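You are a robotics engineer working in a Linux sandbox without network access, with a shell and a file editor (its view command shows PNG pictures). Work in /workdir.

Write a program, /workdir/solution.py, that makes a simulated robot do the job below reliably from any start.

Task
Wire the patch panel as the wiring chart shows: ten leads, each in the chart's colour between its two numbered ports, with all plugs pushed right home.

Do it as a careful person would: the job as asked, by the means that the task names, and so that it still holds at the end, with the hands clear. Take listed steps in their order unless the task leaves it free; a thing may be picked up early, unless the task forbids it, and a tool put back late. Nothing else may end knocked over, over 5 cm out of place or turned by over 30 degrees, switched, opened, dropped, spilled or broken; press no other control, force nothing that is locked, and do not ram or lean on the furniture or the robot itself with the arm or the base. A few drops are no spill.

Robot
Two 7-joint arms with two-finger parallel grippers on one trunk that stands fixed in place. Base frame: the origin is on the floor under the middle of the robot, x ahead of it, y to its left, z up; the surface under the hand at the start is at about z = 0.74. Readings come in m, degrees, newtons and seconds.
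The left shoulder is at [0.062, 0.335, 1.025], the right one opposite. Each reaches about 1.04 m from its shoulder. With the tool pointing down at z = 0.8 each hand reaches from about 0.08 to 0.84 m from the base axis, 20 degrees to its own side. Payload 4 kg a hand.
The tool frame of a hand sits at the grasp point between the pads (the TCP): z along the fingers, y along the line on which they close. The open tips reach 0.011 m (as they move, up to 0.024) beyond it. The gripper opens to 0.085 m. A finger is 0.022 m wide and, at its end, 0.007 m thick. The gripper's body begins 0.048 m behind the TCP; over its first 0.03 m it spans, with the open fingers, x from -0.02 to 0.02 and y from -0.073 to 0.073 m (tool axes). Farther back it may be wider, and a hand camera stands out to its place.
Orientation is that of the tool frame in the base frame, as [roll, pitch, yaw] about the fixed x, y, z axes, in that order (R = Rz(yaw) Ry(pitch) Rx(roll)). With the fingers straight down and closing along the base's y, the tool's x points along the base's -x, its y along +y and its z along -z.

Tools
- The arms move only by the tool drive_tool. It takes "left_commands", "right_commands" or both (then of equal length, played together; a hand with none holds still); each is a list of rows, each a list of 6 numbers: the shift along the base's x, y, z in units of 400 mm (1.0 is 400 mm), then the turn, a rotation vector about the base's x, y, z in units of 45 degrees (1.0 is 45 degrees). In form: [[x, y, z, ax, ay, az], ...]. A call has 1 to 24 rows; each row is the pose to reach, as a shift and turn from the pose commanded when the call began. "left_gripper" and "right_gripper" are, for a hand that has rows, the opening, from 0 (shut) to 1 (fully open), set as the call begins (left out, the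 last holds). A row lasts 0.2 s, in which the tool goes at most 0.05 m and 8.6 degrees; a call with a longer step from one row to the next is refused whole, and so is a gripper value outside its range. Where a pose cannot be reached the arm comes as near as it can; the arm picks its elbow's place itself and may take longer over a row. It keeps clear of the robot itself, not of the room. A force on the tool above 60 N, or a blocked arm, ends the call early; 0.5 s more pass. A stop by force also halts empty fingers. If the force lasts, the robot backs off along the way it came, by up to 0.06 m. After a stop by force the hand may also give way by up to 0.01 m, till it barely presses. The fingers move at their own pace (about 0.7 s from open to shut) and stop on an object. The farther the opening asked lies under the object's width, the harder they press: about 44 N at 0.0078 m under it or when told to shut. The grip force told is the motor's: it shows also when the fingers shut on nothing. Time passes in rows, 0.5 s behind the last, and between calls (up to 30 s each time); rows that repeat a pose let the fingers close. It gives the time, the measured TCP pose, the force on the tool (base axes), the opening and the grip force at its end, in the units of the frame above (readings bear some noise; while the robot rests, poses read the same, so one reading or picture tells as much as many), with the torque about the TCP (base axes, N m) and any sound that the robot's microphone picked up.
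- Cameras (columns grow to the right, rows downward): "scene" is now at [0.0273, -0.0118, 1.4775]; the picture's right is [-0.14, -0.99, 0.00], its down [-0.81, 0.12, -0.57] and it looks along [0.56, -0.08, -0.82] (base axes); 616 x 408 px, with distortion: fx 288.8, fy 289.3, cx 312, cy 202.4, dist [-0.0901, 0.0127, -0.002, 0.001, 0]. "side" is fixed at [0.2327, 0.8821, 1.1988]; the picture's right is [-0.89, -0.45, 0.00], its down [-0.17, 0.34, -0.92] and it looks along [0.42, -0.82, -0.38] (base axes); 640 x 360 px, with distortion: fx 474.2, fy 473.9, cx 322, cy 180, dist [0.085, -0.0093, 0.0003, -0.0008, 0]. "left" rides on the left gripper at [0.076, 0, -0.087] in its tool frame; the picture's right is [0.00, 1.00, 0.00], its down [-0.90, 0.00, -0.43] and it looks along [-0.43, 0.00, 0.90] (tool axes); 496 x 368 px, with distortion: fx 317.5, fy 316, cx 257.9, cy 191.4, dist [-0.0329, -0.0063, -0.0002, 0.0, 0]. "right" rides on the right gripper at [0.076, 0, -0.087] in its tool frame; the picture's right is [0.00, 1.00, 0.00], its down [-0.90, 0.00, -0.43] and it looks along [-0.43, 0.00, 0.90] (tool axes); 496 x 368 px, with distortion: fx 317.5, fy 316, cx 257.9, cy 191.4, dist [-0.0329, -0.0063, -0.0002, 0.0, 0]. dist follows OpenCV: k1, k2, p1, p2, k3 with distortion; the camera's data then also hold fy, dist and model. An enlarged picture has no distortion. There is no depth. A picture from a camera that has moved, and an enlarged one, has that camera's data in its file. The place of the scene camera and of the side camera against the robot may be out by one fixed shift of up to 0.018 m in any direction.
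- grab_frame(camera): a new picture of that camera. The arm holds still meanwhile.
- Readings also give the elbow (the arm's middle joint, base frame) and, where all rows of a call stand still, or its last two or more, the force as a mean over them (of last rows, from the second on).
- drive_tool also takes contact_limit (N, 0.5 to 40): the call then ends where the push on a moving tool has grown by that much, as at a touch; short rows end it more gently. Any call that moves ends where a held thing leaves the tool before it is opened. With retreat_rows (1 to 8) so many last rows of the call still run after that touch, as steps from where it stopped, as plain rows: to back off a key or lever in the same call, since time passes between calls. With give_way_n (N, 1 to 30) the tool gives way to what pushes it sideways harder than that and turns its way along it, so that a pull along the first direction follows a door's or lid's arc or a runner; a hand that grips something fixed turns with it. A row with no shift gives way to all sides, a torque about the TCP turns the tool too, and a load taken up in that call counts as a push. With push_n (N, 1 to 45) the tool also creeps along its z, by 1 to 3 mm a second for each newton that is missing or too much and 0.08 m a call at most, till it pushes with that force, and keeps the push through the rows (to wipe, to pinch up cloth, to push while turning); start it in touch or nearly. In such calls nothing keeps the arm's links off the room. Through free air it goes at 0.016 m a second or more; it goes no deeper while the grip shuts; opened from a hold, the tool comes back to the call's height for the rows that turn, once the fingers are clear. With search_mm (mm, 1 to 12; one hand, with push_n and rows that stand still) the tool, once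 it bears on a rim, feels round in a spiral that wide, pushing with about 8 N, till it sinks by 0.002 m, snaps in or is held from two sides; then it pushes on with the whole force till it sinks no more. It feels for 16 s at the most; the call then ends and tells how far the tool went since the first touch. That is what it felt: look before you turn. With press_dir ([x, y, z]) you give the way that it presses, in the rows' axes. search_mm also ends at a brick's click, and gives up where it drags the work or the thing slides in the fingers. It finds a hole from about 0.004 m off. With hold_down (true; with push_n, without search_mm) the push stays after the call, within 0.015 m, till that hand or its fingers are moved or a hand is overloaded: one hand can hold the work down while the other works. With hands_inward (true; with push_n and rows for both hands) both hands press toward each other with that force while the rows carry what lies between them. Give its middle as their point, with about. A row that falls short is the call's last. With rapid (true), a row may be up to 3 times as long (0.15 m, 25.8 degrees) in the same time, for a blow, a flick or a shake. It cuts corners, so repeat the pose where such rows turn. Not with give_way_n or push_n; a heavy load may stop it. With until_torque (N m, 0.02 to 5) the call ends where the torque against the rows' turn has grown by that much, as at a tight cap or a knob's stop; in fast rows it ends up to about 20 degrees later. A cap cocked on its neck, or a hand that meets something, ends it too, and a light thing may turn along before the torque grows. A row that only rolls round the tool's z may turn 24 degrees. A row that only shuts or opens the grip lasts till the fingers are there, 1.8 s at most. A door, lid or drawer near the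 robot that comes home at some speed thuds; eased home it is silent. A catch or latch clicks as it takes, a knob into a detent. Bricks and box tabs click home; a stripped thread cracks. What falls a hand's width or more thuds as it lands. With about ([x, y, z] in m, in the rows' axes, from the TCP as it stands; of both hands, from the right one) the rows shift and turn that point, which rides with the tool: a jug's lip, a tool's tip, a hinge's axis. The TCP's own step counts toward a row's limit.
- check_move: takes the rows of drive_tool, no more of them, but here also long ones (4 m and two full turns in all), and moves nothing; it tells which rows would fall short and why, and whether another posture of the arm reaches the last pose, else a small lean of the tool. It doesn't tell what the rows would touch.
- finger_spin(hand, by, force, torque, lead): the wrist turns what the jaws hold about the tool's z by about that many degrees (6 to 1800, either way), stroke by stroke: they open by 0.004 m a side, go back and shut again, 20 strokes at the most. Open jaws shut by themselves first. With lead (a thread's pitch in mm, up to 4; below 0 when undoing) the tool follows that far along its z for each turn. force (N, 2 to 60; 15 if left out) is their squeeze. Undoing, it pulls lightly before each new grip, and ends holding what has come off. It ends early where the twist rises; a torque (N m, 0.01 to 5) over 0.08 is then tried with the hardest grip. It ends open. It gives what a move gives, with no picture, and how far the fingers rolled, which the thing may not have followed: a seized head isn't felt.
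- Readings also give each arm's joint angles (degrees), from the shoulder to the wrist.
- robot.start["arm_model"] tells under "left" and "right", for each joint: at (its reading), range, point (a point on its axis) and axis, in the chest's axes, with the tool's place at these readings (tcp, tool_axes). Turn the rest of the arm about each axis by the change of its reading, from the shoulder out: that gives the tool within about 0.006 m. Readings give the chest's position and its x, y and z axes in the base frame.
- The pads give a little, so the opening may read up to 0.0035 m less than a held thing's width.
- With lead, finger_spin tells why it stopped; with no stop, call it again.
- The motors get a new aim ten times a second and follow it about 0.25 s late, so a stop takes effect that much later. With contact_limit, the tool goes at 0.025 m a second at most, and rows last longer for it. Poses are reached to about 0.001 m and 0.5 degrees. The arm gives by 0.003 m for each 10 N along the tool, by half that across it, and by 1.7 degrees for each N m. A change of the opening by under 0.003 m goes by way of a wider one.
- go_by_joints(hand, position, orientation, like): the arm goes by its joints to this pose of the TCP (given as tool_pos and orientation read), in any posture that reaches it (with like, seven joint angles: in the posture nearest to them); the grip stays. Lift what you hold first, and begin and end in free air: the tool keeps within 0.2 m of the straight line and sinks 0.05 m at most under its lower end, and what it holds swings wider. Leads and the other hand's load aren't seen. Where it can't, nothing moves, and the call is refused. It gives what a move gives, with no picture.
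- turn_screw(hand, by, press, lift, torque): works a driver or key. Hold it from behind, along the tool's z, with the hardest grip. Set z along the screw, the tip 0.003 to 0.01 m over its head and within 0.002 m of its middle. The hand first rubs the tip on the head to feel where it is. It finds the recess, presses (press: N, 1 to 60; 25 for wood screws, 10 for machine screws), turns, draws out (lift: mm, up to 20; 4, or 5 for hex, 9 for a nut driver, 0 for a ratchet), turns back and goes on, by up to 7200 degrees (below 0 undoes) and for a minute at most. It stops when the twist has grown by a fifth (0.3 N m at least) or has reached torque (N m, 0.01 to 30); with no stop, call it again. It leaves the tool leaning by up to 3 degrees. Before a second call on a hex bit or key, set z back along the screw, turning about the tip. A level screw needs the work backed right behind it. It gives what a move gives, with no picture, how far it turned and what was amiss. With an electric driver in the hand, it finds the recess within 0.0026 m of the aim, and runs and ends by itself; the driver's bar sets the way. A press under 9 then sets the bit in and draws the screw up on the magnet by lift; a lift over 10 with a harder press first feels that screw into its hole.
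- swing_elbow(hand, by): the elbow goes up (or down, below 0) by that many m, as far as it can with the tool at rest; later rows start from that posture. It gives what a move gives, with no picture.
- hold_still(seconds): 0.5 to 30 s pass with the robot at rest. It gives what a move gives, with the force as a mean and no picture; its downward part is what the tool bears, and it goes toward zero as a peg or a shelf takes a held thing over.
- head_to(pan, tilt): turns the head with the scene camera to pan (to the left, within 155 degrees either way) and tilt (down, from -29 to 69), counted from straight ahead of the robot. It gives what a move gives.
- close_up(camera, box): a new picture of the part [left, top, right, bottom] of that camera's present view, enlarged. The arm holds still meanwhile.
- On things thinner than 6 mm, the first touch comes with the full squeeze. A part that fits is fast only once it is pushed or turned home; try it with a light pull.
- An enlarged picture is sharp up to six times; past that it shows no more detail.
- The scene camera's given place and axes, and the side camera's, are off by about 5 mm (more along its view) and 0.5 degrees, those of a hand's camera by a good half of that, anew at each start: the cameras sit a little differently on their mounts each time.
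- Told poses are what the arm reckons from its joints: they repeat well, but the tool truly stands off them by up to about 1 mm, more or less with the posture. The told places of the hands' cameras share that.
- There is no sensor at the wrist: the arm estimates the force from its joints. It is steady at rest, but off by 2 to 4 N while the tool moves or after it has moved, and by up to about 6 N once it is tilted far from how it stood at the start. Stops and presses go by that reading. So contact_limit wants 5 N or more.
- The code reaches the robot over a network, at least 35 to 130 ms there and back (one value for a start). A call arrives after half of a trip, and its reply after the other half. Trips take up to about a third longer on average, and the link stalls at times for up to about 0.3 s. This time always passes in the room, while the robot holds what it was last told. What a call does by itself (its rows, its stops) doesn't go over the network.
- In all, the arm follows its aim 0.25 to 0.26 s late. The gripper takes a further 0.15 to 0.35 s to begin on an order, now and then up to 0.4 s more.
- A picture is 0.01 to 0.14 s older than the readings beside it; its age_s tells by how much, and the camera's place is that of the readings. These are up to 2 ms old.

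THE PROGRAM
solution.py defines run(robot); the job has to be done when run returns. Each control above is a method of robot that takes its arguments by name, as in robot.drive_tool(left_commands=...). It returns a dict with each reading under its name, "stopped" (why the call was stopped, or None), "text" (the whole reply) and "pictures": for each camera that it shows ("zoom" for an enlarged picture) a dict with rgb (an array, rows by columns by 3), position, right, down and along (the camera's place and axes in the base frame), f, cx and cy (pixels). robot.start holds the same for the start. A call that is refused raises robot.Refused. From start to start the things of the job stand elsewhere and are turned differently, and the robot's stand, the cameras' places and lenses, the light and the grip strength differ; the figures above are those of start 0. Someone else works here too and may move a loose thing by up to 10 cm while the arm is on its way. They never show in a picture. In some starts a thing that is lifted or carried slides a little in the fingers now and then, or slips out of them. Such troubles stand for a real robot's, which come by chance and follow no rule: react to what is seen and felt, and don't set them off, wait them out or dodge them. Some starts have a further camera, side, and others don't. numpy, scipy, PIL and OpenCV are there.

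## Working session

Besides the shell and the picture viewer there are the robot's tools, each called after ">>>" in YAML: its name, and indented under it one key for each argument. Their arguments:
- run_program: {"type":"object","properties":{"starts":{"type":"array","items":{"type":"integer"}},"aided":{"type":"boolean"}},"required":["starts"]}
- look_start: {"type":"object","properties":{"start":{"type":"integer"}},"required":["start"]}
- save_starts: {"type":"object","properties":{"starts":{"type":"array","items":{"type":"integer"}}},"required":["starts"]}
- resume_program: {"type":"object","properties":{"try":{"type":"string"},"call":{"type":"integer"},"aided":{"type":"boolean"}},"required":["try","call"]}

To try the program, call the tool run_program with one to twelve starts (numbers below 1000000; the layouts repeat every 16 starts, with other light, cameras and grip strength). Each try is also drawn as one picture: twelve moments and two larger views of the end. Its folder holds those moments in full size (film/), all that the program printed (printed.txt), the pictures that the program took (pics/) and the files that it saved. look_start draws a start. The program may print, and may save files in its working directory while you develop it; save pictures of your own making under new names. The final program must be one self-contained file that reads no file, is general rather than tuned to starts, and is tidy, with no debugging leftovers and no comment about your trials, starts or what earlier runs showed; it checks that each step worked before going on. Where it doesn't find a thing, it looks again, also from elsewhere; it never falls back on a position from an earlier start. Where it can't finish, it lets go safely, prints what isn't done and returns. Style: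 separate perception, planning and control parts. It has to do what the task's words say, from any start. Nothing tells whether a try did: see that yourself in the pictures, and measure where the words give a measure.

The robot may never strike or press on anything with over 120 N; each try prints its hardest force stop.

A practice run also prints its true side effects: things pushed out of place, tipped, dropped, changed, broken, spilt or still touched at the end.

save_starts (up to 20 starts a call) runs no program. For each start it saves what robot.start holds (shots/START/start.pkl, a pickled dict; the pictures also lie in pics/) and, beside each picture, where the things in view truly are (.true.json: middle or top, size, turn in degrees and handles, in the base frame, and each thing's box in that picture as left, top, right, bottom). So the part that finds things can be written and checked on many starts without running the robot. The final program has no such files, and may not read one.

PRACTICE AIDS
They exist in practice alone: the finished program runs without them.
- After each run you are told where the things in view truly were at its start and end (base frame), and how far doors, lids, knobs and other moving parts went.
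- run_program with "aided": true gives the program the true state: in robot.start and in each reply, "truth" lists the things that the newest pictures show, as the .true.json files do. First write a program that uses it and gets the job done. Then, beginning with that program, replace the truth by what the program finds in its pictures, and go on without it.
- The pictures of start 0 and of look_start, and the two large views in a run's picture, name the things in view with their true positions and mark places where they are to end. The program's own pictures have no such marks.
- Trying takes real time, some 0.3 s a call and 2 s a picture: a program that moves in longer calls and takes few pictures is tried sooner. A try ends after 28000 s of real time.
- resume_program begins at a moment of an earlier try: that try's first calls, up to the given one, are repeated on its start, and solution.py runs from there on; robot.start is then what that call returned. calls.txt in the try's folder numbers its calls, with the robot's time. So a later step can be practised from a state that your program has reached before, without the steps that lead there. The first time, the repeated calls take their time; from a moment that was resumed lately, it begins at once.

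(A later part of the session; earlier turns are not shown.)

```bash
cd /workdir; sed -n 1,420p src/p7_control.py
```

```text
# ======================================================================================
# Control
# ======================================================================================

class Setback(Exception):
    """A step has not worked."""


def close_up(robot, camera, pixel, size, zoom):
    half = size / zoom / 2
    middle = np.clip(pixel, half, size - half)
    return robot.close_up(camera=camera, box=[*(middle - half).tolist(), *(middle + half).tolist()])["pictures"]["zoom"]


class Arm:
    """One arm with its gripper and its camera."""

    def __init__(self, robot, hand):
        self.robot, self.hand, self.side = robot, hand, SIDES[hand]
        self.kinematics = Kinematics(robot.start, hand)
        self.reading = robot.start
        self.lens = View(robot.start["pictures"][hand])
        self.aim = self.pose      # the pose that the arm is told to hold: the next rows count from it
        self.trim = np.zeros(6)   # the correction of its camera's mounting
        self.panel = None         # the panel as this arm has measured it
        self.held = None          # the plug in its fingers, in the tool frame
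        self.snapped = False      # whether a plug has been heard to snap in

    def read(self, name):
        return self.reading[f"{self.hand}_{name}"]

    @property
    def pose(self):
        axes = Rotation.from_euler("xyz", self.read("orientation"), degrees=True).as_matrix()
        return np.array(self.read("tool_pos")), axes

    def reaches(self, *poses):
        return all(self.kinematics.posture(pose) is not None for pose in poses)

    def take_reply(self, reply, goal):
        """Takes in the reply to a move; True if it ended at its goal."""
        self.reading = reply
        self.snapped |= "snap" in str(reply.get("heard"))
        arrived = not reply["stopped"] and np.linalg.norm(self.pose[0] - goal[0]) < 0.003
        self.aim = goal if arrived else self.pose
        return arrived

    def check_stop(self):
        if self.reading["stopped"]:
            raise Setback(f"the {self.hand} arm was stopped ({self.reading['stopped'].split(';')[0]})")

    def drive(self, poses, opening=None, **options):
        """One call of the robot's drive through these poses; True if it ended at the last."""
        position, axes = self.aim
        rows = [[*(place - position) / 0.4, *Rotation.from_matrix(goal @ axes.T).as_rotvec(degrees=True) / 45.0]
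                for place, goal in poses]
        options[f"{self.hand}_commands"] = np.array(rows).tolist()
        if opening is not None:
            options[f"{self.hand}_gripper"] = opening / FULL_OPENING
        return self.take_reply(self.robot.drive_tool(**options), poses[-1])

    def move(self, *poses, opening=None, step=0.03, rest=1):
        """Moves through free air along straight lines."""
        rows = rows_through(self.aim, list(poses), step) + [poses[-1]] * rest
        for first in range(0, len(rows), 24):
            part = rows[first:first + 24]
            if not self.drive(part, opening):
                self.check_stop()
                self.drive(rows_through(self.aim, part[-1:], step) + part[-1:])
                self.check_stop()
            if np.linalg.norm(self.pose[0] - part[-1][0]) > 0.012:
                raise Setback(f"the {self.hand} arm fell short of its aim")

    def swing(self, pose):
        """Moves by the joints into a posture with room to move on; False if the robot finds no way."""
        joints = self.kinematics.posture(pose)
        like = {} if joints is None else {"like": joints.tolist()}
        orientation = Rotation.from_matrix(pose[1]).as_euler("xyz", degrees=True).tolist()
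        try:
            reply = self.robot.go_by_joints(hand=self.hand, position=pose[0].tolist(), orientation=orientation, **like)
        except self.robot.Refused:
            return False
        self.take_reply(reply, pose)
        self.check_stop()
        return True

    def travel(self, pose):
        """Goes a long way, high above the work."""
        if not self.swing(pose):
            halfway = (self.aim[0] + pose[0]) / 2, tool_frame(180.0, 90.0)
            if not self.swing(halfway):
                self.move(halfway)
            if not self.swing(pose):
                raise Setback(f"the {self.hand} arm found no way")

    def rise(self, height):
        """Goes straight up, or by the joints if the arm's posture does not allow that."""
        if self.aim[0][2] < height - 0.005:
            above = raised(self.aim, height - self.aim[0][2])
            try:
                self.move(above, rest=0)
            except Setback:
                if self.reading["stopped"] or not self.swing(raised(above, 0.04)):
                    raise

    def go(self, pose, opening=None):
        """Goes straight to a pose that is near and takes no great turn, or else up, across and down."""
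        joints = self.kinematics.posture(pose)
        change = np.full(7, 180.0) if joints is None else np.abs(joints - self.read("joint angles"))
        angle = np.degrees(Rotation.from_matrix(pose[1] @ self.aim[1].T).magnitude())
        easy = angle < 9.0 or (angle < 60.0 and change.max() < 55.0)
        if np.linalg.norm((pose[0] - self.aim[0])[:2]) > 0.11 or not easy:
            height = TABLE_Z + PANEL_HEIGHT + 0.125
            self.rise(height)
            self.travel(raised(pose, max(0.0, height - pose[0][2])))
        self.move(pose, opening=opening)

    def feel(self, pose, limit):
        """Moves slowly towards a pose until something resists; True if it did."""
        return not self.drive(rows_through(self.aim, [pose], 0.004)[:24], contact_limit=limit)

    def press(self, force, **options):
        """Pushes straight down with this force."""
        self.drive([self.aim] * 4, push_n=force, press_dir=[0.0, 0.0, -1.0], **options)
        self.aim = self.pose

    def holds_plug(self):
        return -0.0025 < self.read("width") - 2 * BODY_RADIUS < 0.0015 and self.read("grasp_force") > 10.0

    def close_on(self, held):
        self.drive([self.aim], 0.0)
        if not self.holds_plug():
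            raise Setback("the fingers did not close on the plug alone")
        self.held = held

    def release(self, opening):
        self.held = None
        self.drive([self.aim], opening)

    def look(self, target=None, zoom=1.0):
        """A picture from the hand's camera, enlarged round a point if one is given."""
        if target is None:
            return View(self.robot.grab_frame(camera=self.hand)["pictures"][self.hand], self.trim)
        position, axes = self.pose
        x, y, z = (target - position - axes @ CAMERA_PLACE) @ axes @ turn([0, 1, 0], -CAMERA_TILT)
        pixel = self.lens.middle + self.lens.focal * [y / z, -x / z]
        return View(close_up(self.robot, self.hand, pixel, self.lens.size, zoom), self.trim)


@dataclass
class Seat:
    """A plug in its socket: its colour, the hand's pose as it pushed, and what is known of the push."""
    colour: str
    pose: tuple
    pushes: int = 0
    snapped: bool = False
    home: bool = False

    def is_home(self, gap):
        """Judges a measured gap. A black plug is measured less exactly, so it must have snapped and had two pushes."""
        if self.snapped and self.pushes > 1:
            return gap < (0.002 if self.colour == "black" else 0.0012)
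        return self.colour != "black" and gap < 0.0007


class Job:
    """The wiring, step by step."""

    # Where a loose plug is looked for: ahead of and outward from the panel's middle, and the camera's distance.
    ZONES = {"side": (-0.09, 0.36, 0.40), "front": (-0.13, 0.06, 0.34), "panel": (-0.03, 0.06, 0.34),
             "back": (0.08, 0.38, 0.36)}

    def __init__(self, robot):
        self.robot = robot
        self.troubles = (Setback, robot.Refused)
        self.arms = {hand: Arm(robot, hand) for hand in SIDES}
        self.links = []
        self.seats = {}      # the filled sockets, by row and port
        self.tried = []      # where plugs were tried for the present link
        self.zone = "side"   # where its lead is most likely to be
        self.layings = 0     # how often its lead has been laid over the panel's edge

    def other(self, arm):
        return next(other for other in self.arms.values() if other is not arm)

    def usable(self, arm, *poses):
        return arm.reaches(*poses) and all(clearance(pose, arm.panel, self.seats) > 0.0 for pose in poses)

    def park(self, arm):
        arm.go((np.array([0.40, 0.5 * arm.side, 1.08]), tool_frame(180.0, 115.0)))

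    def stand_aside(self, arm):
        """Keeps an idle arm on its own side, out of the other's way."""
        if arm.panel.local(arm.pose[0])[1] * arm.side < 0.3 or arm.pose[0][2] < arm.panel.centre[2] + 0.1:
            ahead, outward, distance = self.ZONES["side"]
            pose = self.outlook(arm, arm.panel.point(ahead, outward * arm.side, -PANEL_HEIGHT), distance)
            self.park(arm) if pose is None else arm.go(pose)

    # ---- getting to know the bench --------------------------------------------------

    def survey(self):
        """Finds the panel and reads the chart with the head's camera."""
        panel = None
        for pan, tilt in ((5.0, 50.0), (0.0, 42.0), (18.0, 52.0), (-15.0, 52.0), (5.0, 60.0)):
            self.robot.head_to(pan=pan, tilt=tilt)
            scene = View(self.robot.grab_frame(camera="scene")["pictures"]["scene"])
            panel = find_panel(scene, (0.56, 0.05), (0.22, 0.35), 0.002)
            for zoom in (2.5, 2.0) if panel else ():
                picture = close_up(self.robot, "scene", scene.project(chart_plane(panel)[0]), scene.size, zoom)
                self.links = read_chart(View(picture), panel) or []
                if self.links:
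                    return panel
        raise Setback("the chart could not be read" if panel else "the panel was not found")

    def calibrate(self, arm, rough):
        """Measures the panel and the hand camera's mounting from three sides."""
        for distance in (0.33, 0.37, 0.30):
            arm.go(viewpoint(rough.point(0.0, 0.02 * arm.side), rough.yaw + 180.0, 115.0, distance))
            first = arm.look()
            panel = find_panel(first, rough.centre, (0.06, 0.08), 0.0015)
            panel = panel and count_off_ports(first, panel)
            if panel is None:
                continue
            pictures = [first.picture]
            panel, trim, _ = calibrate(pictures, panel, np.zeros(6))
            for left, pitch in ((0.09, 105.0), (0.13, 150.0)):
                pose = panel.point(-0.015, left * arm.side, 0.085), tool_frame(panel.yaw + 95.0 * arm.side, pitch)
                arm.go(pose) if len(pictures) == 1 else arm.move(pose)
                pictures.append(arm.look().picture)
            for _ in range(2):
                panel, trim, counts = calibrate(pictures, panel, trim)
            if min(counts) >= 6:
                arm.panel, arm.trim = panel, trim
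                return
        raise Setback(f"the {arm.hand} camera did not see the sockets")

    def prepare(self):
        for arm in self.arms.values():
            arm.rise(1.08)
            self.park(arm)
        rough = self.survey()
        for arm in self.arms.values():
            self.calibrate(arm, rough)
            self.stand_aside(arm)

    # ---- finding plugs --------------------------------------------------------------

    def viewpoints(self, arm, target, azimuth, distance, asides, pitches):
        """The first set of viewpoints for a target that the arm can take; None if there is none."""
        options = ([viewpoint(target, azimuth, pitch, distance + further, aside) for aside in asides]
                   for further in (0.0, 0.04, 0.08) for pitch in pitches)
        return next((poses for poses in options if self.usable(arm, *poses)), None)

    def outlook(self, arm, target, distance, azimuth=180.0):
        poses = self.viewpoints(arm, target, arm.panel.yaw + azimuth, distance, [0.0], (100.0, 90.0, 80.0, 70.0))
        return poses and poses[0]

    def candidates(self, arm, colour, ahead, left, distance, azimuth=180.0):
        """What looks like unplugged plugs of this colour round a place, and the map that shows them."""
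        target = arm.panel.point(ahead, left, -PANEL_HEIGHT)
        pose = self.outlook(arm, target, distance, azimuth)
        if pose is None:
            return [], None
        arm.go(pose, PICK_OPENING)
        table = TableMap(arm.look(), arm.panel, target, (distance * 1.1, distance * 1.4), arm.panel.covers(target))
        taken = [arm.panel.socket(*place) for place, seat in self.seats.items() if seat.colour == colour]
        return [plug for plug in table.plugs(colour)
                if all(np.linalg.norm(plug.centre - socket) > 0.02 for socket in taken)], table

    def inspect(self, arm, guess):
        """Measures a plug from close by; returns it with the views, or None if there is no plug to take."""
        options = (self.viewpoints(arm, guess.centre, azimuth, 0.19, (0.03, -0.03), (90.0, 80.0, 100.0, 70.0, 112.0, 125.0))
                   for azimuth in (*azimuths_along(guess, arm.side), 180.0))
        poses = next(filter(None, options), None)
        if poses is None:
            return None
        arm.go(poses[0])
        first = arm.look(guess.centre, 2.0)
        guess = nearest_plug(first, arm.panel, guess)
        if guess is None:
            return None
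        arm.move(poses[1])
        views = first, arm.look(guess.centre, 2.5)
        plug = measure_lying_plug(views, guess, arm.panel)
        return (plug, views) if plug.score > 0.5 and abs(plug.pitch) < 70.0 else None

    def tries_at(self, plug, radius=0.012):
        return sum(np.linalg.norm(plug.centre - place) < radius for place in self.tried)

    def awkwardness(self, arm, plug, table):
        crowding = table.at(table.clutter, plugging_grasp(plug).footprint(), 0.0).mean()
        wrist_turn = abs(wrapped(plug.azimuth - 150.0 * arm.side)) / 180.0
        return 0.4 * self.tries_at(plug, 0.03) + 0.7 * wrist_turn + crowding - plug.score

    def find_loose_plug(self, arm, colour):
        """Looks in the likeliest zone, then everywhere else.

        Returns the arm that found a plug, the plug, its views and the map round it."""
        other = self.other(arm)
        places = [(arm, "side"), (arm, "front"), (other, "side"), (other, "front"),
                  (arm, "panel"), (other, "panel"), (arm, "back"), (other, "back")]
        places.sort(key=lambda place: place != (arm, self.zone))
        for looker, zone in places + places:
            self.stand_aside(self.other(looker))
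            ahead, outward, distance = self.ZONES[zone]
            for _ in range(3):
                plugs, table = self.candidates(looker, colour, ahead, outward * looker.side, distance)
                plugs = [plug for plug in plugs if self.tries_at(plug) < 4]
                if not plugs:
                    break
                guess = min(plugs, key=lambda plug: self.awkwardness(looker, plug, table))
                found = self.inspect(looker, guess)
                if found:
                    return looker, *found, table
                self.tried += [guess.centre] * 2
        raise Setback(f"no loose {colour} lead was found")

    def find_free_end(self, arm, colour, anchor):
        """The free plug of the lead whose other plug is in the socket `anchor`, with its views.

        None unless it lies on the table."""
        left = arm.panel.local(anchor)[1]
        likeliest = arm.panel.point(-0.14, left + 0.03 * arm.side, -PANEL_HEIGHT)
        for ahead, outward, distance, azimuth in ((-0.14, 0.03, 0.22, 145.0), (-0.14, 0.0, 0.34, 180.0),
                                                  (-0.11, 0.15, 0.34, 180.0)):
            plugs, _ = self.candidates(arm, colour, ahead, left + outward * arm.side, distance, azimuth * arm.side)
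            for guess in sorted(plugs, key=lambda plug: np.linalg.norm(plug.centre - likeliest) - 0.2 * plug.score)[:3]:
                found = np.linalg.norm(guess.centre - anchor) < CABLE_LENGTH + 0.04 and self.inspect(arm, guess)
                if found:
                    return found
        return None

    # ---- taking and moving plugs ----------------------------------------------------

    def grip(self, arm, grasp):
        """Comes down on a lying plug and closes the fingers on it."""
        self.tried.append(grasp.plug.centre)
        by_panel = arm.panel.covers(grasp.plug.centre, 0.045)
        arm.go(raised(grasp.pose, 0.05), PICK_OPENING)
        if not by_panel:
            arm.move(raised(grasp.pose, 0.013))
        if arm.feel(grasp.pose, 9.0) and arm.pose[0][2] > grasp.pose[0][2] + 0.0012:
            raise Setback("the fingers did not get down to the plug")
        arm.close_on(grasp.held)

    def put_down(self, arm, pose):
        arm.move(raised(pose, 0.008))
        arm.feel(pose, 8.0)
        arm.release(PICK_OPENING)
        arm.move(raised(arm.aim, 0.05), rest=0)

    def lift_path(self, arm, pose, held):
        return next((path for path in lift_paths(pose, held, arm.panel, arm.side) if arm.reaches(*path)), None)

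    def handy_path(self, arm, pose, held, anchor):
        paths = handy_paths(pose, held, arm.panel, anchor, arm.side)
        return next((path for path in paths if arm.reaches(*path) and self.usable(arm, path[-1])), None)

    def lift(self, arm):
        path = self.lift_path(arm, arm.aim, arm.held)
        if path is None:
            raise Setback(f"the {arm.hand} arm cannot lift the lead from there")
        self.zone = "front"
        arm.move(*path, rest=0)

    def stage(self, arm):
        """Lays the held lead out in front of the panel."""
        self.lift(arm)
        path = next((path for path in staging_paths(arm.held, arm.panel, arm.side) if arm.reaches(*path)), None)
        if path is None:
            raise Setback(f"the {arm.hand} arm cannot lay the lead out")
        arm.travel(path[0])
        arm.move(path[0], rest=4)
        arm.move(*path[1:-1], step=0.02, rest=0)
        self.put_down(arm, raised(path[-1], -0.003))

    def lay_handy(self, arm, anchor):
        """Lays the held end of a half-plugged lead where it is easy to take."""
        path = self.handy_path(arm, arm.aim, arm.held, anchor)
        if path is None:
            raise Setback(f"the {arm.hand} arm cannot lay the plug down")
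        arm.move(*path[:-1], step=0.015, rest=0)
        self.put_down(arm, path[-1])

    def free_place(self, arm, grasp, table):
        """The pose that puts a gripped plug where it can be taken for inserting; None if there is none nearby."""
        plug = grasp.plug
        for place in shifted_plugs(plug):
            goal, pose = plugging_grasp(place), (grasp.pose[0] + place.centre - plug.centre, grasp.pose[1])
            patch = level_grid(place.centre, 0.06, 0.058, 0.002, place.azimuth).reshape(-1, 3)
            offsets = patch - plug.centre
            own = (np.abs(offsets @ heading(plug.azimuth + 90.0)) < 0.009) & (offsets @ plug.axis < 0.03)
            if (table.at(table.surface, patch, False).all() and table.at(table.clutter, patch[~own], 1.0).max() < 0.4
                    and self.usable(arm, goal.pose, pose)):
                return pose
        return None

    def choose_grasp(self, arm, plug, views, can_carry):
        """The grasp for inserting if there is room for it, or else one for shifting the plug; None if neither."""
        def possible(grasp):
            return (self.usable(arm, grasp.pose, raised(grasp.pose, 0.05))
                    and fingers_fit(grasp.pose, arm.panel, self.seats) and can_carry(grasp))

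        grasp, tries = plugging_grasp(plug), self.tries_at(plug)
        crowded = obstructed(views, grasp)
        if not crowded and tries < 2 and possible(grasp):
            return grasp
        depth = 0.0017 + 0.0007 * (tries % 3) if crowded or tries else 0.0045
        return next(filter(possible, moving_grasps(plug, depth, arm.side)), None)

    def take_lead(self, arm, colour):
        """Grips a loose lead of this colour by one plug, first moving it if it lies badly or out of reach."""
        for _ in range(6):
            holder, plug, views, table = self.find_loose_plug(arm, colour)
            grasp = self.choose_grasp(holder, plug, views, lambda grasp: self.lift_path(holder, grasp.pose, grasp.held))
            if grasp is None:
                self.tried += [plug.centre] * 2
                continue
            if holder is arm and grasp.inserts:
                self.grip(arm, grasp)
```

```bash
cd /workdir; sed -n 421,1000p src/p7_control.py; cat dev/build.sh; cat dev/wrap.py
```

```text
                return
            shift = holder is arm and self.tries_at(plug) < 3 and not arm.panel.covers(plug.centre)
            nearby = self.free_place(arm, grasp, table) if shift else None
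            self.grip(holder, grasp)
            if nearby is None:
                self.stage(holder)
            else:
                arm.move(raised(grasp.pose, 0.02), raised(nearby, 0.02), step=0.015, rest=0)
                self.put_down(arm, nearby)
        raise Setback(f"the {colour} lead could not be taken")

    def take_free_end(self, arm, colour, anchor):
        """Grips the free plug of a half-plugged lead, first moving it if it lies badly; False if it cannot."""
        for _ in range(3):
            found = self.find_free_end(arm, colour, anchor)
            grasp = found and self.tries_at(found[0], 0.02) < 3 and self.choose_grasp(
                arm, *found, lambda grasp: self.handy_path(arm, grasp.pose, grasp.held, anchor))
            if not grasp:
                break
            self.grip(arm, grasp)
            if grasp.inserts:
                return True
            self.lay_handy(arm, anchor)
        return False

    # ---- plugging in ----------------------------------------------------------------

    def check_hold(self, arm):
        """Measures where the plug now is in the fingers."""
        if not arm.holds_plug():
            raise Setback("the plug has left the fingers")
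        held = measure_held_plug(arm.look(arm.held.moved(*arm.pose).centre, 4.0), arm.pose, arm.held)
        if held.score > 1.2:
            arm.held = held
        if held.score <= 1.2 or not insertable(held, arm.panel):
            raise Setback("the plug has slid too far in the fingers")

    def insert(self, arm, row, port):
        """Brings the held plug's pin into a socket, pushes and lets go."""
        def tip_at(point):
            return upright(arm.held, point, arm.panel, arm.side)

        socket = arm.panel.socket(row, port)
        waiting, *approach = entry_points(arm.panel, row, port, arm.side)
        for search in (4.0, 6.0, 8.0):
            arm.move(tip_at(waiting))
            self.check_hold(arm)
            arm.move(*map(tip_at, approach), step=0.015)
            arm.snapped = False
            if arm.feel(tip_at(socket - UP * 0.007), 9.0):
                arm.press(15.0, search_mm=search)
            if arm.holds_plug() and arm.held.moved(*arm.pose).tip[2] < socket[2] - 0.004:
                note("entered", row, port, ((arm.held.moved(*arm.pose).tip - socket) * 1000).round(1))
                self.seats[row, port] = Seat(arm.held.colour, arm.pose)
                self.push(arm, self.seats[row, port])
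                return
            arm.move(raised(arm.aim, 0.02), rest=0)
        raise Setback("the pin did not find the socket")

    def push(self, arm, seat):
        arm.held = None
        arm.press(26.0 + 3.0 * min(seat.pushes, 2))
        seat.pose, seat.pushes, seat.snapped = arm.pose, seat.pushes + 1, seat.snapped or arm.snapped
        arm.release(RELEASE_OPENING)

    def measure_gap(self, arm, row, port):
        """How far the plug in a socket stands above its seat.

        A doubtful reading is checked from another place. If cables hide the plug from all of them,
        its snap has to tell."""
        seat, socket = self.seats[row, port], arm.panel.socket(row, port)
        gaps = []
        for distance, height, nearer in ((0.05, 0.015, 0.0), (0.06, 0.02, 0.025), (0.06, 0.04, 0.0)):
            position, axes = backed(seat.pose, distance, height)
            arm.go((position - heading(arm.panel.yaw) * nearer, axes), RELEASE_OPENING)
            gap = seating_gap(arm.look(socket + UP * 0.015, 3.0), seat.colour, socket)
            if gap is not None:
                gaps.append(gap)
                if gap < 0.0015 or len(gaps) > 1:
                    break
        gap = min(gaps, default=0.0 if seat.snapped else 0.004)
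        if np.isinf(gap):
            del self.seats[row, port]
            raise Setback(f"the plug did not stay in {ROW_NAMES[row]} {port}")
        return gap

    def regrip(self, arm, row, port, gap):
        """Grips a plug that stands in its socket."""
        seat, socket = self.seats[row, port], arm.panel.socket(row, port)
        pose = raised(seat.pose, socket[2] + gap + 0.005 - lowest_finger(seat.pose))
        arm.move(backed(pose, 0.03, 0.003), pose, step=0.015)
        arm.close_on(Plug(seat.colour, socket + UP * (gap + BODY_LENGTH / 2), -UP).seen_from(*arm.pose))
        arm.snapped = False

    def unplug(self, arm, row, port, gap):
        """Draws a plug out of its socket and takes it back the way it came."""
        self.regrip(arm, row, port, gap)
        del self.seats[row, port]
        arm.move(raised(arm.aim, PIN_LENGTH + 0.006 - gap), step=0.004)
        arm.move(*(upright(arm.held, point, arm.panel, arm.side)
                   for point in reversed(entry_points(arm.panel, row, port, arm.side))), step=0.015, rest=0)

    def secure(self, arm, row, port):
        """Looks at a plug in its socket, and pushes it again with a fresh grip until it is right home.

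        One that still stands proud may have a cable under it; it is drawn out and put in anew."""
        while True:
            seat = self.seats[row, port]
            gap = self.measure_gap(arm, row, port)
            seat.home = seat.is_home(gap)
            if seat.home:
                return
            if seat.pushes > 2:
                self.unplug(arm, row, port, gap)
                raise Setback(f"the plug would not go home in {ROW_NAMES[row]} {port}")
            self.regrip(arm, row, port, gap)
            self.push(arm, seat)

    # ---- whole links ----------------------------------------------------------------

    def filled(self, link):
        """The link's sockets that hold a plug, the latest first."""
        return [place for place in reversed(self.seats) if place in link.places]

    def is_done(self, link):
        return all(place in self.seats and self.seats[place].home for place in link.places)

    def laying_path(self, arm, link):
        return laying_path(arm.held, arm.panel, link.ports[TESTER], arm.side, self.layings)

    def plug_first_end(self, arm, link):
        """Lays the held lead over the panel's front edge and plugs it into the TESTER row."""
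        path = self.laying_path(arm, link)
        self.tried, self.zone, self.layings = [], "front", self.layings + 1
        arm.move(*path[:3], rest=3)
        arm.move(*path[3:], step=0.02, rest=0)
        self.insert(arm, TESTER, link.ports[TESTER])

    def start_link(self, arm, link):
        self.take_lead(arm, link.colour)
        self.stand_aside(self.other(arm))
        self.lift(arm)
        arm.travel(self.laying_path(arm, link)[0])
        self.plug_first_end(arm, link)

    def finish_link(self, arm, link, first):
        """Plugs in a lead's free end. If that lies where it cannot be taken, the lead is laid anew."""
        self.stand_aside(self.other(arm))
        if self.take_free_end(arm, link.colour, arm.panel.socket(*first)):
            row, port = next(place for place in link.places if place != first)
            self.seats[first].home = False
            arm.move(*closing_path(arm.aim, arm.held, arm.panel, port, arm.side), step=0.02, rest=0)
            self.insert(arm, row, port)
        else:
            print(f"{link}: the free plug cannot be taken where it lies, so the lead is laid anew")
            self.unplug(arm, *first, self.measure_gap(arm, *first))
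            arm.move(*self.laying_path(arm, link)[::-1], step=0.02, rest=4)
            self.plug_first_end(arm, link)

    def advance(self, arm, link):
        """Plugs in one more end of a link, and makes sure that what is plugged in is home."""
        filled = self.filled(link)
        if not filled:
            self.start_link(arm, link)
        elif len(filled) == 1:
            self.finish_link(arm, link, filled[0])
        for place in self.filled(link):
            if not self.seats[place].home:
                self.secure(arm, *place)
        arm.move(backed(arm.aim, 0.04, 0.045), rest=0)

    def recover(self, arm, link):
        """Lays down what the hand still holds, opens the fingers and lifts them clear."""
        def loaded():
            return arm.held is not None and arm.read("width") > 0.002

        filled = self.filled(link)
        with suppress(*self.troubles):
            if loaded():
                self.lay_handy(arm, arm.panel.socket(*filled[0])) if filled else self.stage(arm)
        with suppress(*self.troubles):
            if loaded():
                arm.move(raised(arm.aim, min(0.0, arm.panel.ground_z(arm.aim[0]) + 0.05 - lowest_finger(arm.aim))))
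        with suppress(*self.troubles):
            if arm.read("width") < 0.02 or arm.pose[0][2] < arm.panel.centre[2] + 0.1:
                arm.release(PICK_OPENING)
                arm.move(backed(arm.aim, 0.04, 0.02), rest=0)

    def wire(self, arm, link):
        self.tried, self.zone, self.layings = [], "side", 0
        for _ in range(12):
            try:
                self.advance(arm, link)
            except self.troubles as trouble:
                print(f"{link}: {trouble}")
                for each in self.arms.values():
                    self.recover(each, link)
            if self.is_done(link):
                return

    def run(self):
        try:
            self.prepare()
        except self.troubles as trouble:
            print(f"Not done: nothing is wired, because {trouble}.")
        else:
            for hand, link in plan_order(self.links):
                self.wire(self.arms[hand], link)
            missing = [link for link in self.links if not self.is_done(link)]
            print("\n".join(f"Not done: {link}." for link in missing) or "All ten leads are wired and pushed home.")
        for arm in self.arms.values():
            with suppress(*self.troubles):
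                self.park(arm)


def run(robot):
    Job(robot).run()
#!/bin/bash
# build.sh '<json cfg>'  -> dev build ; build.sh final -> clean build
cd /workdir
if [ "$1" = final ]; then cat src/p[1-8]_*.py | grep -v '^ *note(' > solution.py
else cat src/p[1-8]_*.py > solution.py; python3 -c "import sys;print(open('dev/wrap.py').read().replace('@CFG@',sys.argv[1]))" "$1" >> solution.py; fi
python3 -m py_compile solution.py && wc -l solution.py


# ---------------- development wrapper (never part of the final file) ----------------
import os, pickle, json, time as _time, glob as _glob
np.set_printoptions(precision=4, suppress=True, linewidth=200)
_cfg = json.loads('''@CFG@''')
_log = open('log.txt', 'a', buffering=1)
_st = dict(n=0, t=0.0, pic=0, truth=None)
def note(*a): print(f"[{_st['n']} {_st['t']:.0f}s]", *a, file=_log)
_print = print
def print(*a, **k):
    _print(*a, **k)
    if 'file' not in k: note('PRINT', *a)
class _Proxy:
    def __init__(s, r): s._r = r; s.start = r.start; s.Refused = r.Refused
    def __getattr__(s, name):
        f = getattr(s._r, name)
        def call(**k):
            try: r = f(**k)
            except s.Refused as e:
                _st['n'] += _cfg.get('count_refused', 0); note('REFUSED', name, str(e)[:300]); raise
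            _st['n'] += 1; _st['t'] = r.get('time', _st['t'])
            if r.get('truth'): _st['truth'] = r['truth']
            ex = {a: b for a, b in r.items() if not (a.startswith(('left_', 'right_')) or a in ('text', 'time', 'truth', 'pictures', 'chest position', 'chest axes', 'head pan, tilt') or 'joints allow' in a or a.startswith('stopped in') or b is None)}
            h = k.get('hand') or ('left' if 'left_commands' in k else 'right' if 'right_commands' in k else None)
            if h:
                opt = {a: b for a, b in k.items() if a in ('contact_limit', 'search_mm', 'push_n', h + '_gripper')}
                note('  .', name[:5], h[0], r[h + '_tool_pos'], 'F', r[h + '_wrist_force'], 'w', r[h + '_width'], 'q', np.round(r[h + '_joint angles']).astype(int).tolist(), opt or '', str(ex or '').replace("the force on the tool changed by as much as was asked; the commanded pose now lies on the row's line, as far along as the tool got", 'LIMIT'))
            for p in (r.get('pictures') or {}).values(): p['n'] = _st['n']
            return r
        return call
def _pack(v):
    if isinstance(v, View):
        p = {k: x for k, x in v.picture.items() if k != 'rgb'}; p['png'] = cv2.imencode('.png', v.rgb)[1]
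        return ('VIEW', p, v.origin, v.axes)
    if isinstance(v, (Plug, Panel, Grasp)): return (type(v).__name__, {k: _pack(x) for k, x in v.__dict__.items()})
    if isinstance(v, (list, tuple)): return [_pack(x) for x in v]
    return v
def _spy(name, show):
    f = globals()[name]
    def g(*a):
        t = _time.process_time(); r = f(*a)
        pickle.dump(dict(args=_pack(a), out=_pack(r), truth=_st['truth']), open(f"{_st['n']:04d}_{name}.pkl", 'wb'))
        note(name, show(r, *a), f'cpu {_time.process_time() - t:.1f}'); return r
    globals()[name] = g
def _truth(p):
    c = [np.array(t['centre']) for t in _st['truth'] or [] if t['name'] == p.colour + ' plug']
    c = [x for x in c if np.linalg.norm(x - p.centre) < 0.015]
    return f'truth-est {(c[0] - p.centre - p.axis * 0.002) * 1000}' if c else ''
def _held(r, view, pose, e):
    n = np.cross([0, 1, 0], e.axis); d = (r.tip - e.tip) * 1000
    return f'{r.colour} score {r.score:.2f} dtip ax {d @ e.axis:.1f} n {d @ n:.1f} y {d[1]:.1f} rot {np.degrees(np.arcsin(r.axis @ n)):.1f} ' + _truth(r.moved(*pose))
_spy('measure_lying_plug', lambda r, *a: f'{r.colour} {r.centre} az {r.azimuth:.0f} pitch {r.pitch:.0f} low {(r.lowest() - a[2].table_z) * 1000:.1f} score {r.score:.2f} ' + _truth(r))
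_spy('measure_held_plug', _held)
_spy('seating_gap', lambda r, v, c, s: f'{c} {None if r is None else round(r * 1000, 1)} ' + _truth(Plug(c, s + UP * 0.014, -UP)))
_ob = obstructed
def obstructed(v, g):
    r = _ob(v, g); note('obstructed', r); return r
_tm = TableMap.plugs
def _plugs(s, c):
    r = _tm(s, c); note('plugs', c, [(p.centre[:2].round(3).tolist(), round(p.azimuth), round(p.score, 2)) for p in r]); return r
TableMap.plugs = _plugs
_wire = Job.wire
class _Done(BaseException): pass
def _wire2(s, arm, link):
    if s.is_done(link): return
    st = dict(links=[(l.colour, l.ports) for l in s.links], seats={k: v.__dict__ for k, v in s.seats.items()}, n=_st['n'],
              extra={k: v for k, v in s.__dict__.items() if k in ('head',)},
              arms={h: dict(k=a.kinematics.__dict__, lens=a.lens.picture, trim=a.trim, panel=(a.panel.centre, a.panel.yaw)) for h, a in s.arms.items()})
    pickle.dump(st, open(f"ck_{_st['n']:04d}.pkl", 'wb'))
    note('=== WIRE', arm.hand, link, 'checkpoint', _st['n'])
    if _st.get('count', 0) >= _cfg.get('links', 99): raise _Done()
    _st['count'] = _st.get('count', 0) + 1
    _wire(s, arm, link)
    if _cfg.get('scene'):
        sc = View(s.robot.grab_frame(camera='scene')['pictures']['scene'])
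        close_up(s.robot, 'scene', sc.project(arm.panel.point(-0.02, 0, 0.02)), sc.size, 3.0)
Job.wire = _wire2
_cal = Job.calibrate
def _cal2(s, arm, rough):
    _cal(s, arm, rough); note('calibrated', arm.hand, arm.panel, arm.trim * 1000)
Job.calibrate = _cal2
_fault = dict(kind=None, count=0, rng=None)
_move = Arm.move
def _move2(s, *poses, **k):
    if _fault['kind'] == 'drop' and s.held is not None:
        _fault['count'] -= 1
        if _fault['count'] < 0:
            _fault['kind'] = None
            rows = rows_through(s.aim, list(poses), k.get('step', 0.03)); cut = _fault['rng'].integers(1, len(rows) + 1)
            _move(s, *rows[:cut], rest=0)
            import traceback
            note('FAULT drop in', [f.name for f in traceback.extract_stack()][-4:-1], 'at', s.pose[0])
            s.drive([s.aim] * 3, 0.03); s.drive([s.aim], 0.0)
            s.robot.grab_frame(camera='scene')
            raise Setback('the arm was stopped (injected drop)')
    return _move(s, *poses, **k)
Arm.move = _move2
_tfe = Job.take_free_end
def _tfe2(s, *a):
    if _fault['kind'] == 'anew':
        _fault['count'] -= 1
        if _fault['count'] < 0: _fault['kind'] = None
        note('FAULT anew'); return False
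    return _tfe(s, *a)
Job.take_free_end = _tfe2
_wire3 = Job.wire
def _wire4(s, arm, link):
    r = _fault['rng']; _fault['kind'] = None
    if not s.is_done(link) and r.random() < _cfg.get('faults', 0):
        _fault['kind'] = r.choice(_cfg.get('kinds', ['drop', 'drop', 'drop', 'anew']))
        _fault['count'] = r.integers(0, 8) if _fault['kind'] == 'drop' else r.integers(0, 3)
    _wire3(s, arm, link)
Job.wire = _wire4
def run(robot):
    _fault['rng'] = np.random.default_rng(int(sum(p['rgb'].sum() for p in (robot.start.get('pictures') or {}).values())) + _cfg.get('seed', 0))
    robot = _Proxy(robot)
    if _cfg.get('resume'):
        st = pickle.load(open(_cfg['resume'], 'rb')); _st['n'] = st['n']
        job = Job.__new__(Job); job.robot = robot; job.links = [Link(*l) for l in st['links']]; job.seats = {k: Seat(**v) for k, v in st['seats'].items()}; job.troubles = (Setback, robot.Refused); job.arms = {}
        job.__dict__.update(st.get('extra', {})); job.prepare = lambda: None
        for h, d in st['arms'].items():
            a = Arm.__new__(Arm); a.robot, a.hand, a.side, a.reading, a.held, a.snapped = robot, h, SIDES[h], robot.start, None, False
            a.kinematics = Kinematics.__new__(Kinematics); a.kinematics.__dict__.update(d['k'])
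            a.aim = a.pose if 'left_tool_pos' in robot.start else None; a.lens, a.trim, a.panel = View(d['lens']), d['trim'], Panel(*d['panel']); job.arms[h] = a
        if 'left_tool_pos' not in robot.start:
            r = robot.hold_still(seconds=0.5)
            for a in job.arms.values(): a.reading = r; a.aim = a.pose
    else:
        job = Job(robot)
    try: job.run()
    except _Done: pass
    _print('end', _st['t'], 'calls', _st['n'], 'filled', len(job.seats))
```

```bash
cd /workdir; ls runs/020_start139 | head -30; ls runs/020_start139 | wc -l; grep -n "WIRE\|PRINT\|FAULT" runs/020_start139/log.txt
```

```text
0038_measure_lying_plug.pkl
0048_measure_held_plug.pkl
0055_seating_gap.pkl
0063_measure_lying_plug.pkl
0070_measure_held_plug.pkl
0077_seating_gap.pkl
0079_seating_gap.pkl
0091_measure_lying_plug.pkl
0101_measure_held_plug.pkl
0108_seating_gap.pkl
0111_seating_gap.pkl
0121_measure_held_plug.pkl
0129_seating_gap.pkl
0132_seating_gap.pkl
0142_measure_held_plug.pkl
0149_seating_gap.pkl
0152_seating_gap.pkl
0162_measure_held_plug.pkl
0169_seating_gap.pkl
0177_measure_lying_plug.pkl
0184_measure_held_plug.pkl
0191_seating_gap.pkl
0193_seating_gap.pkl
0203_measure_lying_plug.pkl
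0213_measure_held_plug.pkl
0220_seating_gap.pkl
0227_seating_gap.pkl
0235_measure_lying_plug.pkl
0260_measure_lying_plug.pkl
0264_seating_gap.pkl
166
25:[31 84s] === WIRE left green lead, TESTER 7 to FIXTURE 6 checkpoint 31
81:[82 158s] === WIRE right red lead, TESTER 8 to FIXTURE 7 checkpoint 82
112:[109 208s] FAULT anew
113:[109 208s] PRINT red lead, TESTER 8 to FIXTURE 7: the free plug cannot be taken where it lies, so the lead is laid anew
136:[130 246s] FAULT anew
137:[130 246s] PRINT red lead, TESTER 8 to FIXTURE 7: the free plug cannot be taken where it lies, so the lead is laid anew
159:[150 281s] FAULT anew
160:[150 281s] PRINT red lead, TESTER 8 to FIXTURE 7: the free plug cannot be taken where it lies, so the lead is laid anew
209:[196 353s] === WIRE right black lead, TESTER 9 to FIXTURE 8 checkpoint 196
260:[241 429s] FAULT drop in ['advance', 'finish_link', 'insert'] at [ 0.3692 -0.053   0.8527]
263:[244 432s] PRINT black lead, TESTER 9 to FIXTURE 8: the arm was stopped (injected drop)
281:[260 457s] PRINT black lead, TESTER 9 to FIXTURE 8: the free plug cannot be taken where it lies, so the lead is laid anew
346:[322 560s] === WIRE right blue lead, TESTER 10 to FIXTURE 9 checkpoint 322
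434:[403 700s] === WIRE right green lead, TESTER 11 to FIXTURE 11 checkpoint 403
452:[418 733s] FAULT drop in ['advance', 'start_link', 'plug_first_end'] at [ 0.3886 -0.2186  0.9131]
455:[421 736s] PRINT green lead, TESTER 11 to FIXTURE 11: the arm was stopped (injected drop)
516:[477 827s] === WIRE right yellow lead, TESTER 12 to FIXTURE 12 checkpoint 477
573:[529 906s] === WIRE left black lead, TESTER 5 to FIXTURE 5 checkpoint 529
611:[563 963s] FAULT anew
612:[563 963s] PRINT black lead, TESTER 5 to FIXTURE 5: the free plug cannot be taken where it lies, so the lead is laid anew
677:[625 1057s] === WIRE left yellow lead, TESTER 3 to FIXTURE 4 checkpoint 625
729:[672 1153s] FAULT drop in ['start_link', 'plug_first_end', 'insert'] at [0.4736 0.2377 0.8455]
732:[675 1156s] PRINT yellow lead, TESTER 3 to FIXTURE 4: the arm was stopped (injected drop)
776:[713 1225s] PRINT yellow lead, TESTER 3 to FIXTURE 4: the free plug cannot be taken where it lies, so the lead is laid anew
811:[744 1287s] PRINT yellow lead, TESTER 3 to FIXTURE 4: the free plug cannot be taken where it lies, so the lead is laid anew
846:[775 1349s] PRINT yellow lead, TESTER 3 to FIXTURE 4: the free plug cannot be taken where it lies, so the lead is laid anew
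881:[806 1412s] PRINT yellow lead, TESTER 3 to FIXTURE 4: the free plug cannot be taken where it lies, so the lead is laid anew
916:[837 1474s] PRINT yellow lead, TESTER 3 to FIXTURE 4: the free plug cannot be taken where it lies, so the lead is laid anew
951:[868 1537s] PRINT yellow lead, TESTER 3 to FIXTURE 4: the free plug cannot be taken where it lies, so the lead is laid anew
986:[899 1599s] PRINT yellow lead, TESTER 3 to FIXTURE 4: the free plug cannot be taken where it lies, so the lead is laid anew
1021:[930 1662s] PRINT yellow lead, TESTER 3 to FIXTURE 4: the free plug cannot be taken where it lies, so the lead is laid anew
1056:[961 1724s] PRINT yellow lead, TESTER 3 to FIXTURE 4: the free plug cannot be taken where it lies, so the lead is laid anew
1091:[992 1788s] PRINT yellow lead, TESTER 3 to FIXTURE 4: the free plug cannot be taken where it lies, so the lead is laid anew
1115:[1016 1831s] === WIRE left blue lead, TESTER 2 to FIXTURE 3 checkpoint 1016
1194:[1088 1941s] PRINT blue lead, TESTER 2 to FIXTURE 3: the plug would not go home in FIXTURE 3
1244:[1136 2012s] === WIRE left red lead, TESTER 1 to FIXTURE 2 checkpoint 1136
1265:[1154 2051s] FAULT drop in ['start_link', 'plug_first_end', 'insert'] at [0.5122 0.2796 0.8323]
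1268:[1157 2054s] PRINT red lead, TESTER 1 to FIXTURE 2: the arm was stopped (injected drop)
1348:[1230 2168s] PRINT Not done: yellow lead, TESTER 3 to FIXTURE 4.
```

```bash
cd /workdir; cat dev/lib.py dev/pics.py dev/ed.py dev/sum.sh
```

```text
import sys,pickle,time,glob,os,json,numpy as np
for _f in sorted(glob.glob('/workdir/src/p[1-8]_*.py')): exec(compile(open(_f).read(),_f,'exec'))
np.set_printoptions(precision=4,suppress=True,linewidth=200)
def L(f):
    p=pickle.load(open(f,'rb'))
    if isinstance(p,dict) and 'png' in p: p['rgb']=cv2.imdecode(p.pop('png'),1)
    return p
def draw(view,plug,im=None,col=(255,0,255)):
    im=view.rgb[...,::-1].copy() if im is None else im
    px=np.stack(np.meshgrid(np.arange(view.size[0]),np.arange(view.size[1])),-1).reshape(-1,2).astype(float)
    c=view.project(plug.centre); near=np.linalg.norm(px-c,axis=1)<0.04*view.scale_at(plug.centre)
    m=np.zeros(len(px),np.uint8); m[near]=plug_distance(view,px[near],plug)<0
    cv2.drawContours(im,cv2.findContours(m.reshape(im.shape[:2]),cv2.RETR_LIST,cv2.CHAIN_APPROX_NONE)[0],-1,col,1)
    cv2.circle(im,tuple(int(round(a)) for a in view.project(plug.tip)),2,col,-1); return im
def sheet(ims,cols,w=470,out='/workdir/viz/m.png',labels=None):
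    o=[]
    for i,im in enumerate(ims):
        h=int(w*0.745); s=min(w/im.shape[1],h/im.shape[0])
        im=cv2.resize(im.astype(np.uint8),(int(im.shape[1]*s),int(im.shape[0]*s)),interpolation=cv2.INTER_AREA)
        c=np.zeros((h,w,3),np.uint8); c[:im.shape[0],:im.shape[1]]=im
        if labels: cv2.putText(c,str(labels[i]),(4,14),0,0.45,(255,0,255),1)
        o.append(c)
    while len(o)%cols: o.append(np.zeros_like(o[0]))
    cv2.imwrite(out,np.vstack([np.hstack(o[i:i+cols]) for i in range(0,len(o),cols)]))
def unpack(v):
    if isinstance(v,tuple) and len(v) and isinstance(v[0],str):
        if v[0]=='VIEW':
            p=dict(v[1]); p['rgb']=cv2.imdecode(p.pop('png'),1); w=View(p); w.origin,w.axes=v[2],v[3]; return w
        return globals()[v[0]](**{k:unpack(x) for k,x in v[1].items()})
    if isinstance(v,list): return [unpack(x) for x in v]
    return v
def rec(f):
    d=pickle.load(open(f,'rb')); return unpack(d['args']),unpack(d['out']),d['truth']
def pic(f):
    p=json.load(open(f[:-4]+'.json')); p['rgb']=cv2.imread(f)[...,::-1].copy(); return p
exec(open('/workdir/dev/lib.py').read())
R,a,b=sys.argv[1],int(sys.argv[2]),int(sys.argv[3]); cols=int(sys.argv[4]) if len(sys.argv)>4 else 4
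fs=[f for f in sorted(glob.glob(R+'/pics/*.png')) if a<=int(os.path.basename(f).split('_')[0])<=b]
sheet([cv2.imread(f) for f in fs],cols,min(496,1900//cols),labels=[os.path.basename(f) for f in fs]); print(len(fs))
def sub(path, old, new, count=1):
    s=open(path).read(); assert s.count(old)>=1,(path,old[:60]); open(path,'w').write(s.replace(old,new,count))
def cut(path, start, end, new):
    s=open(path).read(); i=s.index(start); j=s.index(end,i) if end else len(s); open(path,'w').write(s[:i]+new+s[j:])
#!/bin/bash
# compact view of a run's log
grep -v ' \. ' $1/log.txt | grep -v -e '\] plugs' -e 'obstructed False' -e "mean force" -e '\] miss' -e '\]  {}' | sed -e 's/measure_//' -e 's/_plug//' -e 's/ cpu.*//' -e 's/  */ /g' | cut -c1-${2:-150}
```

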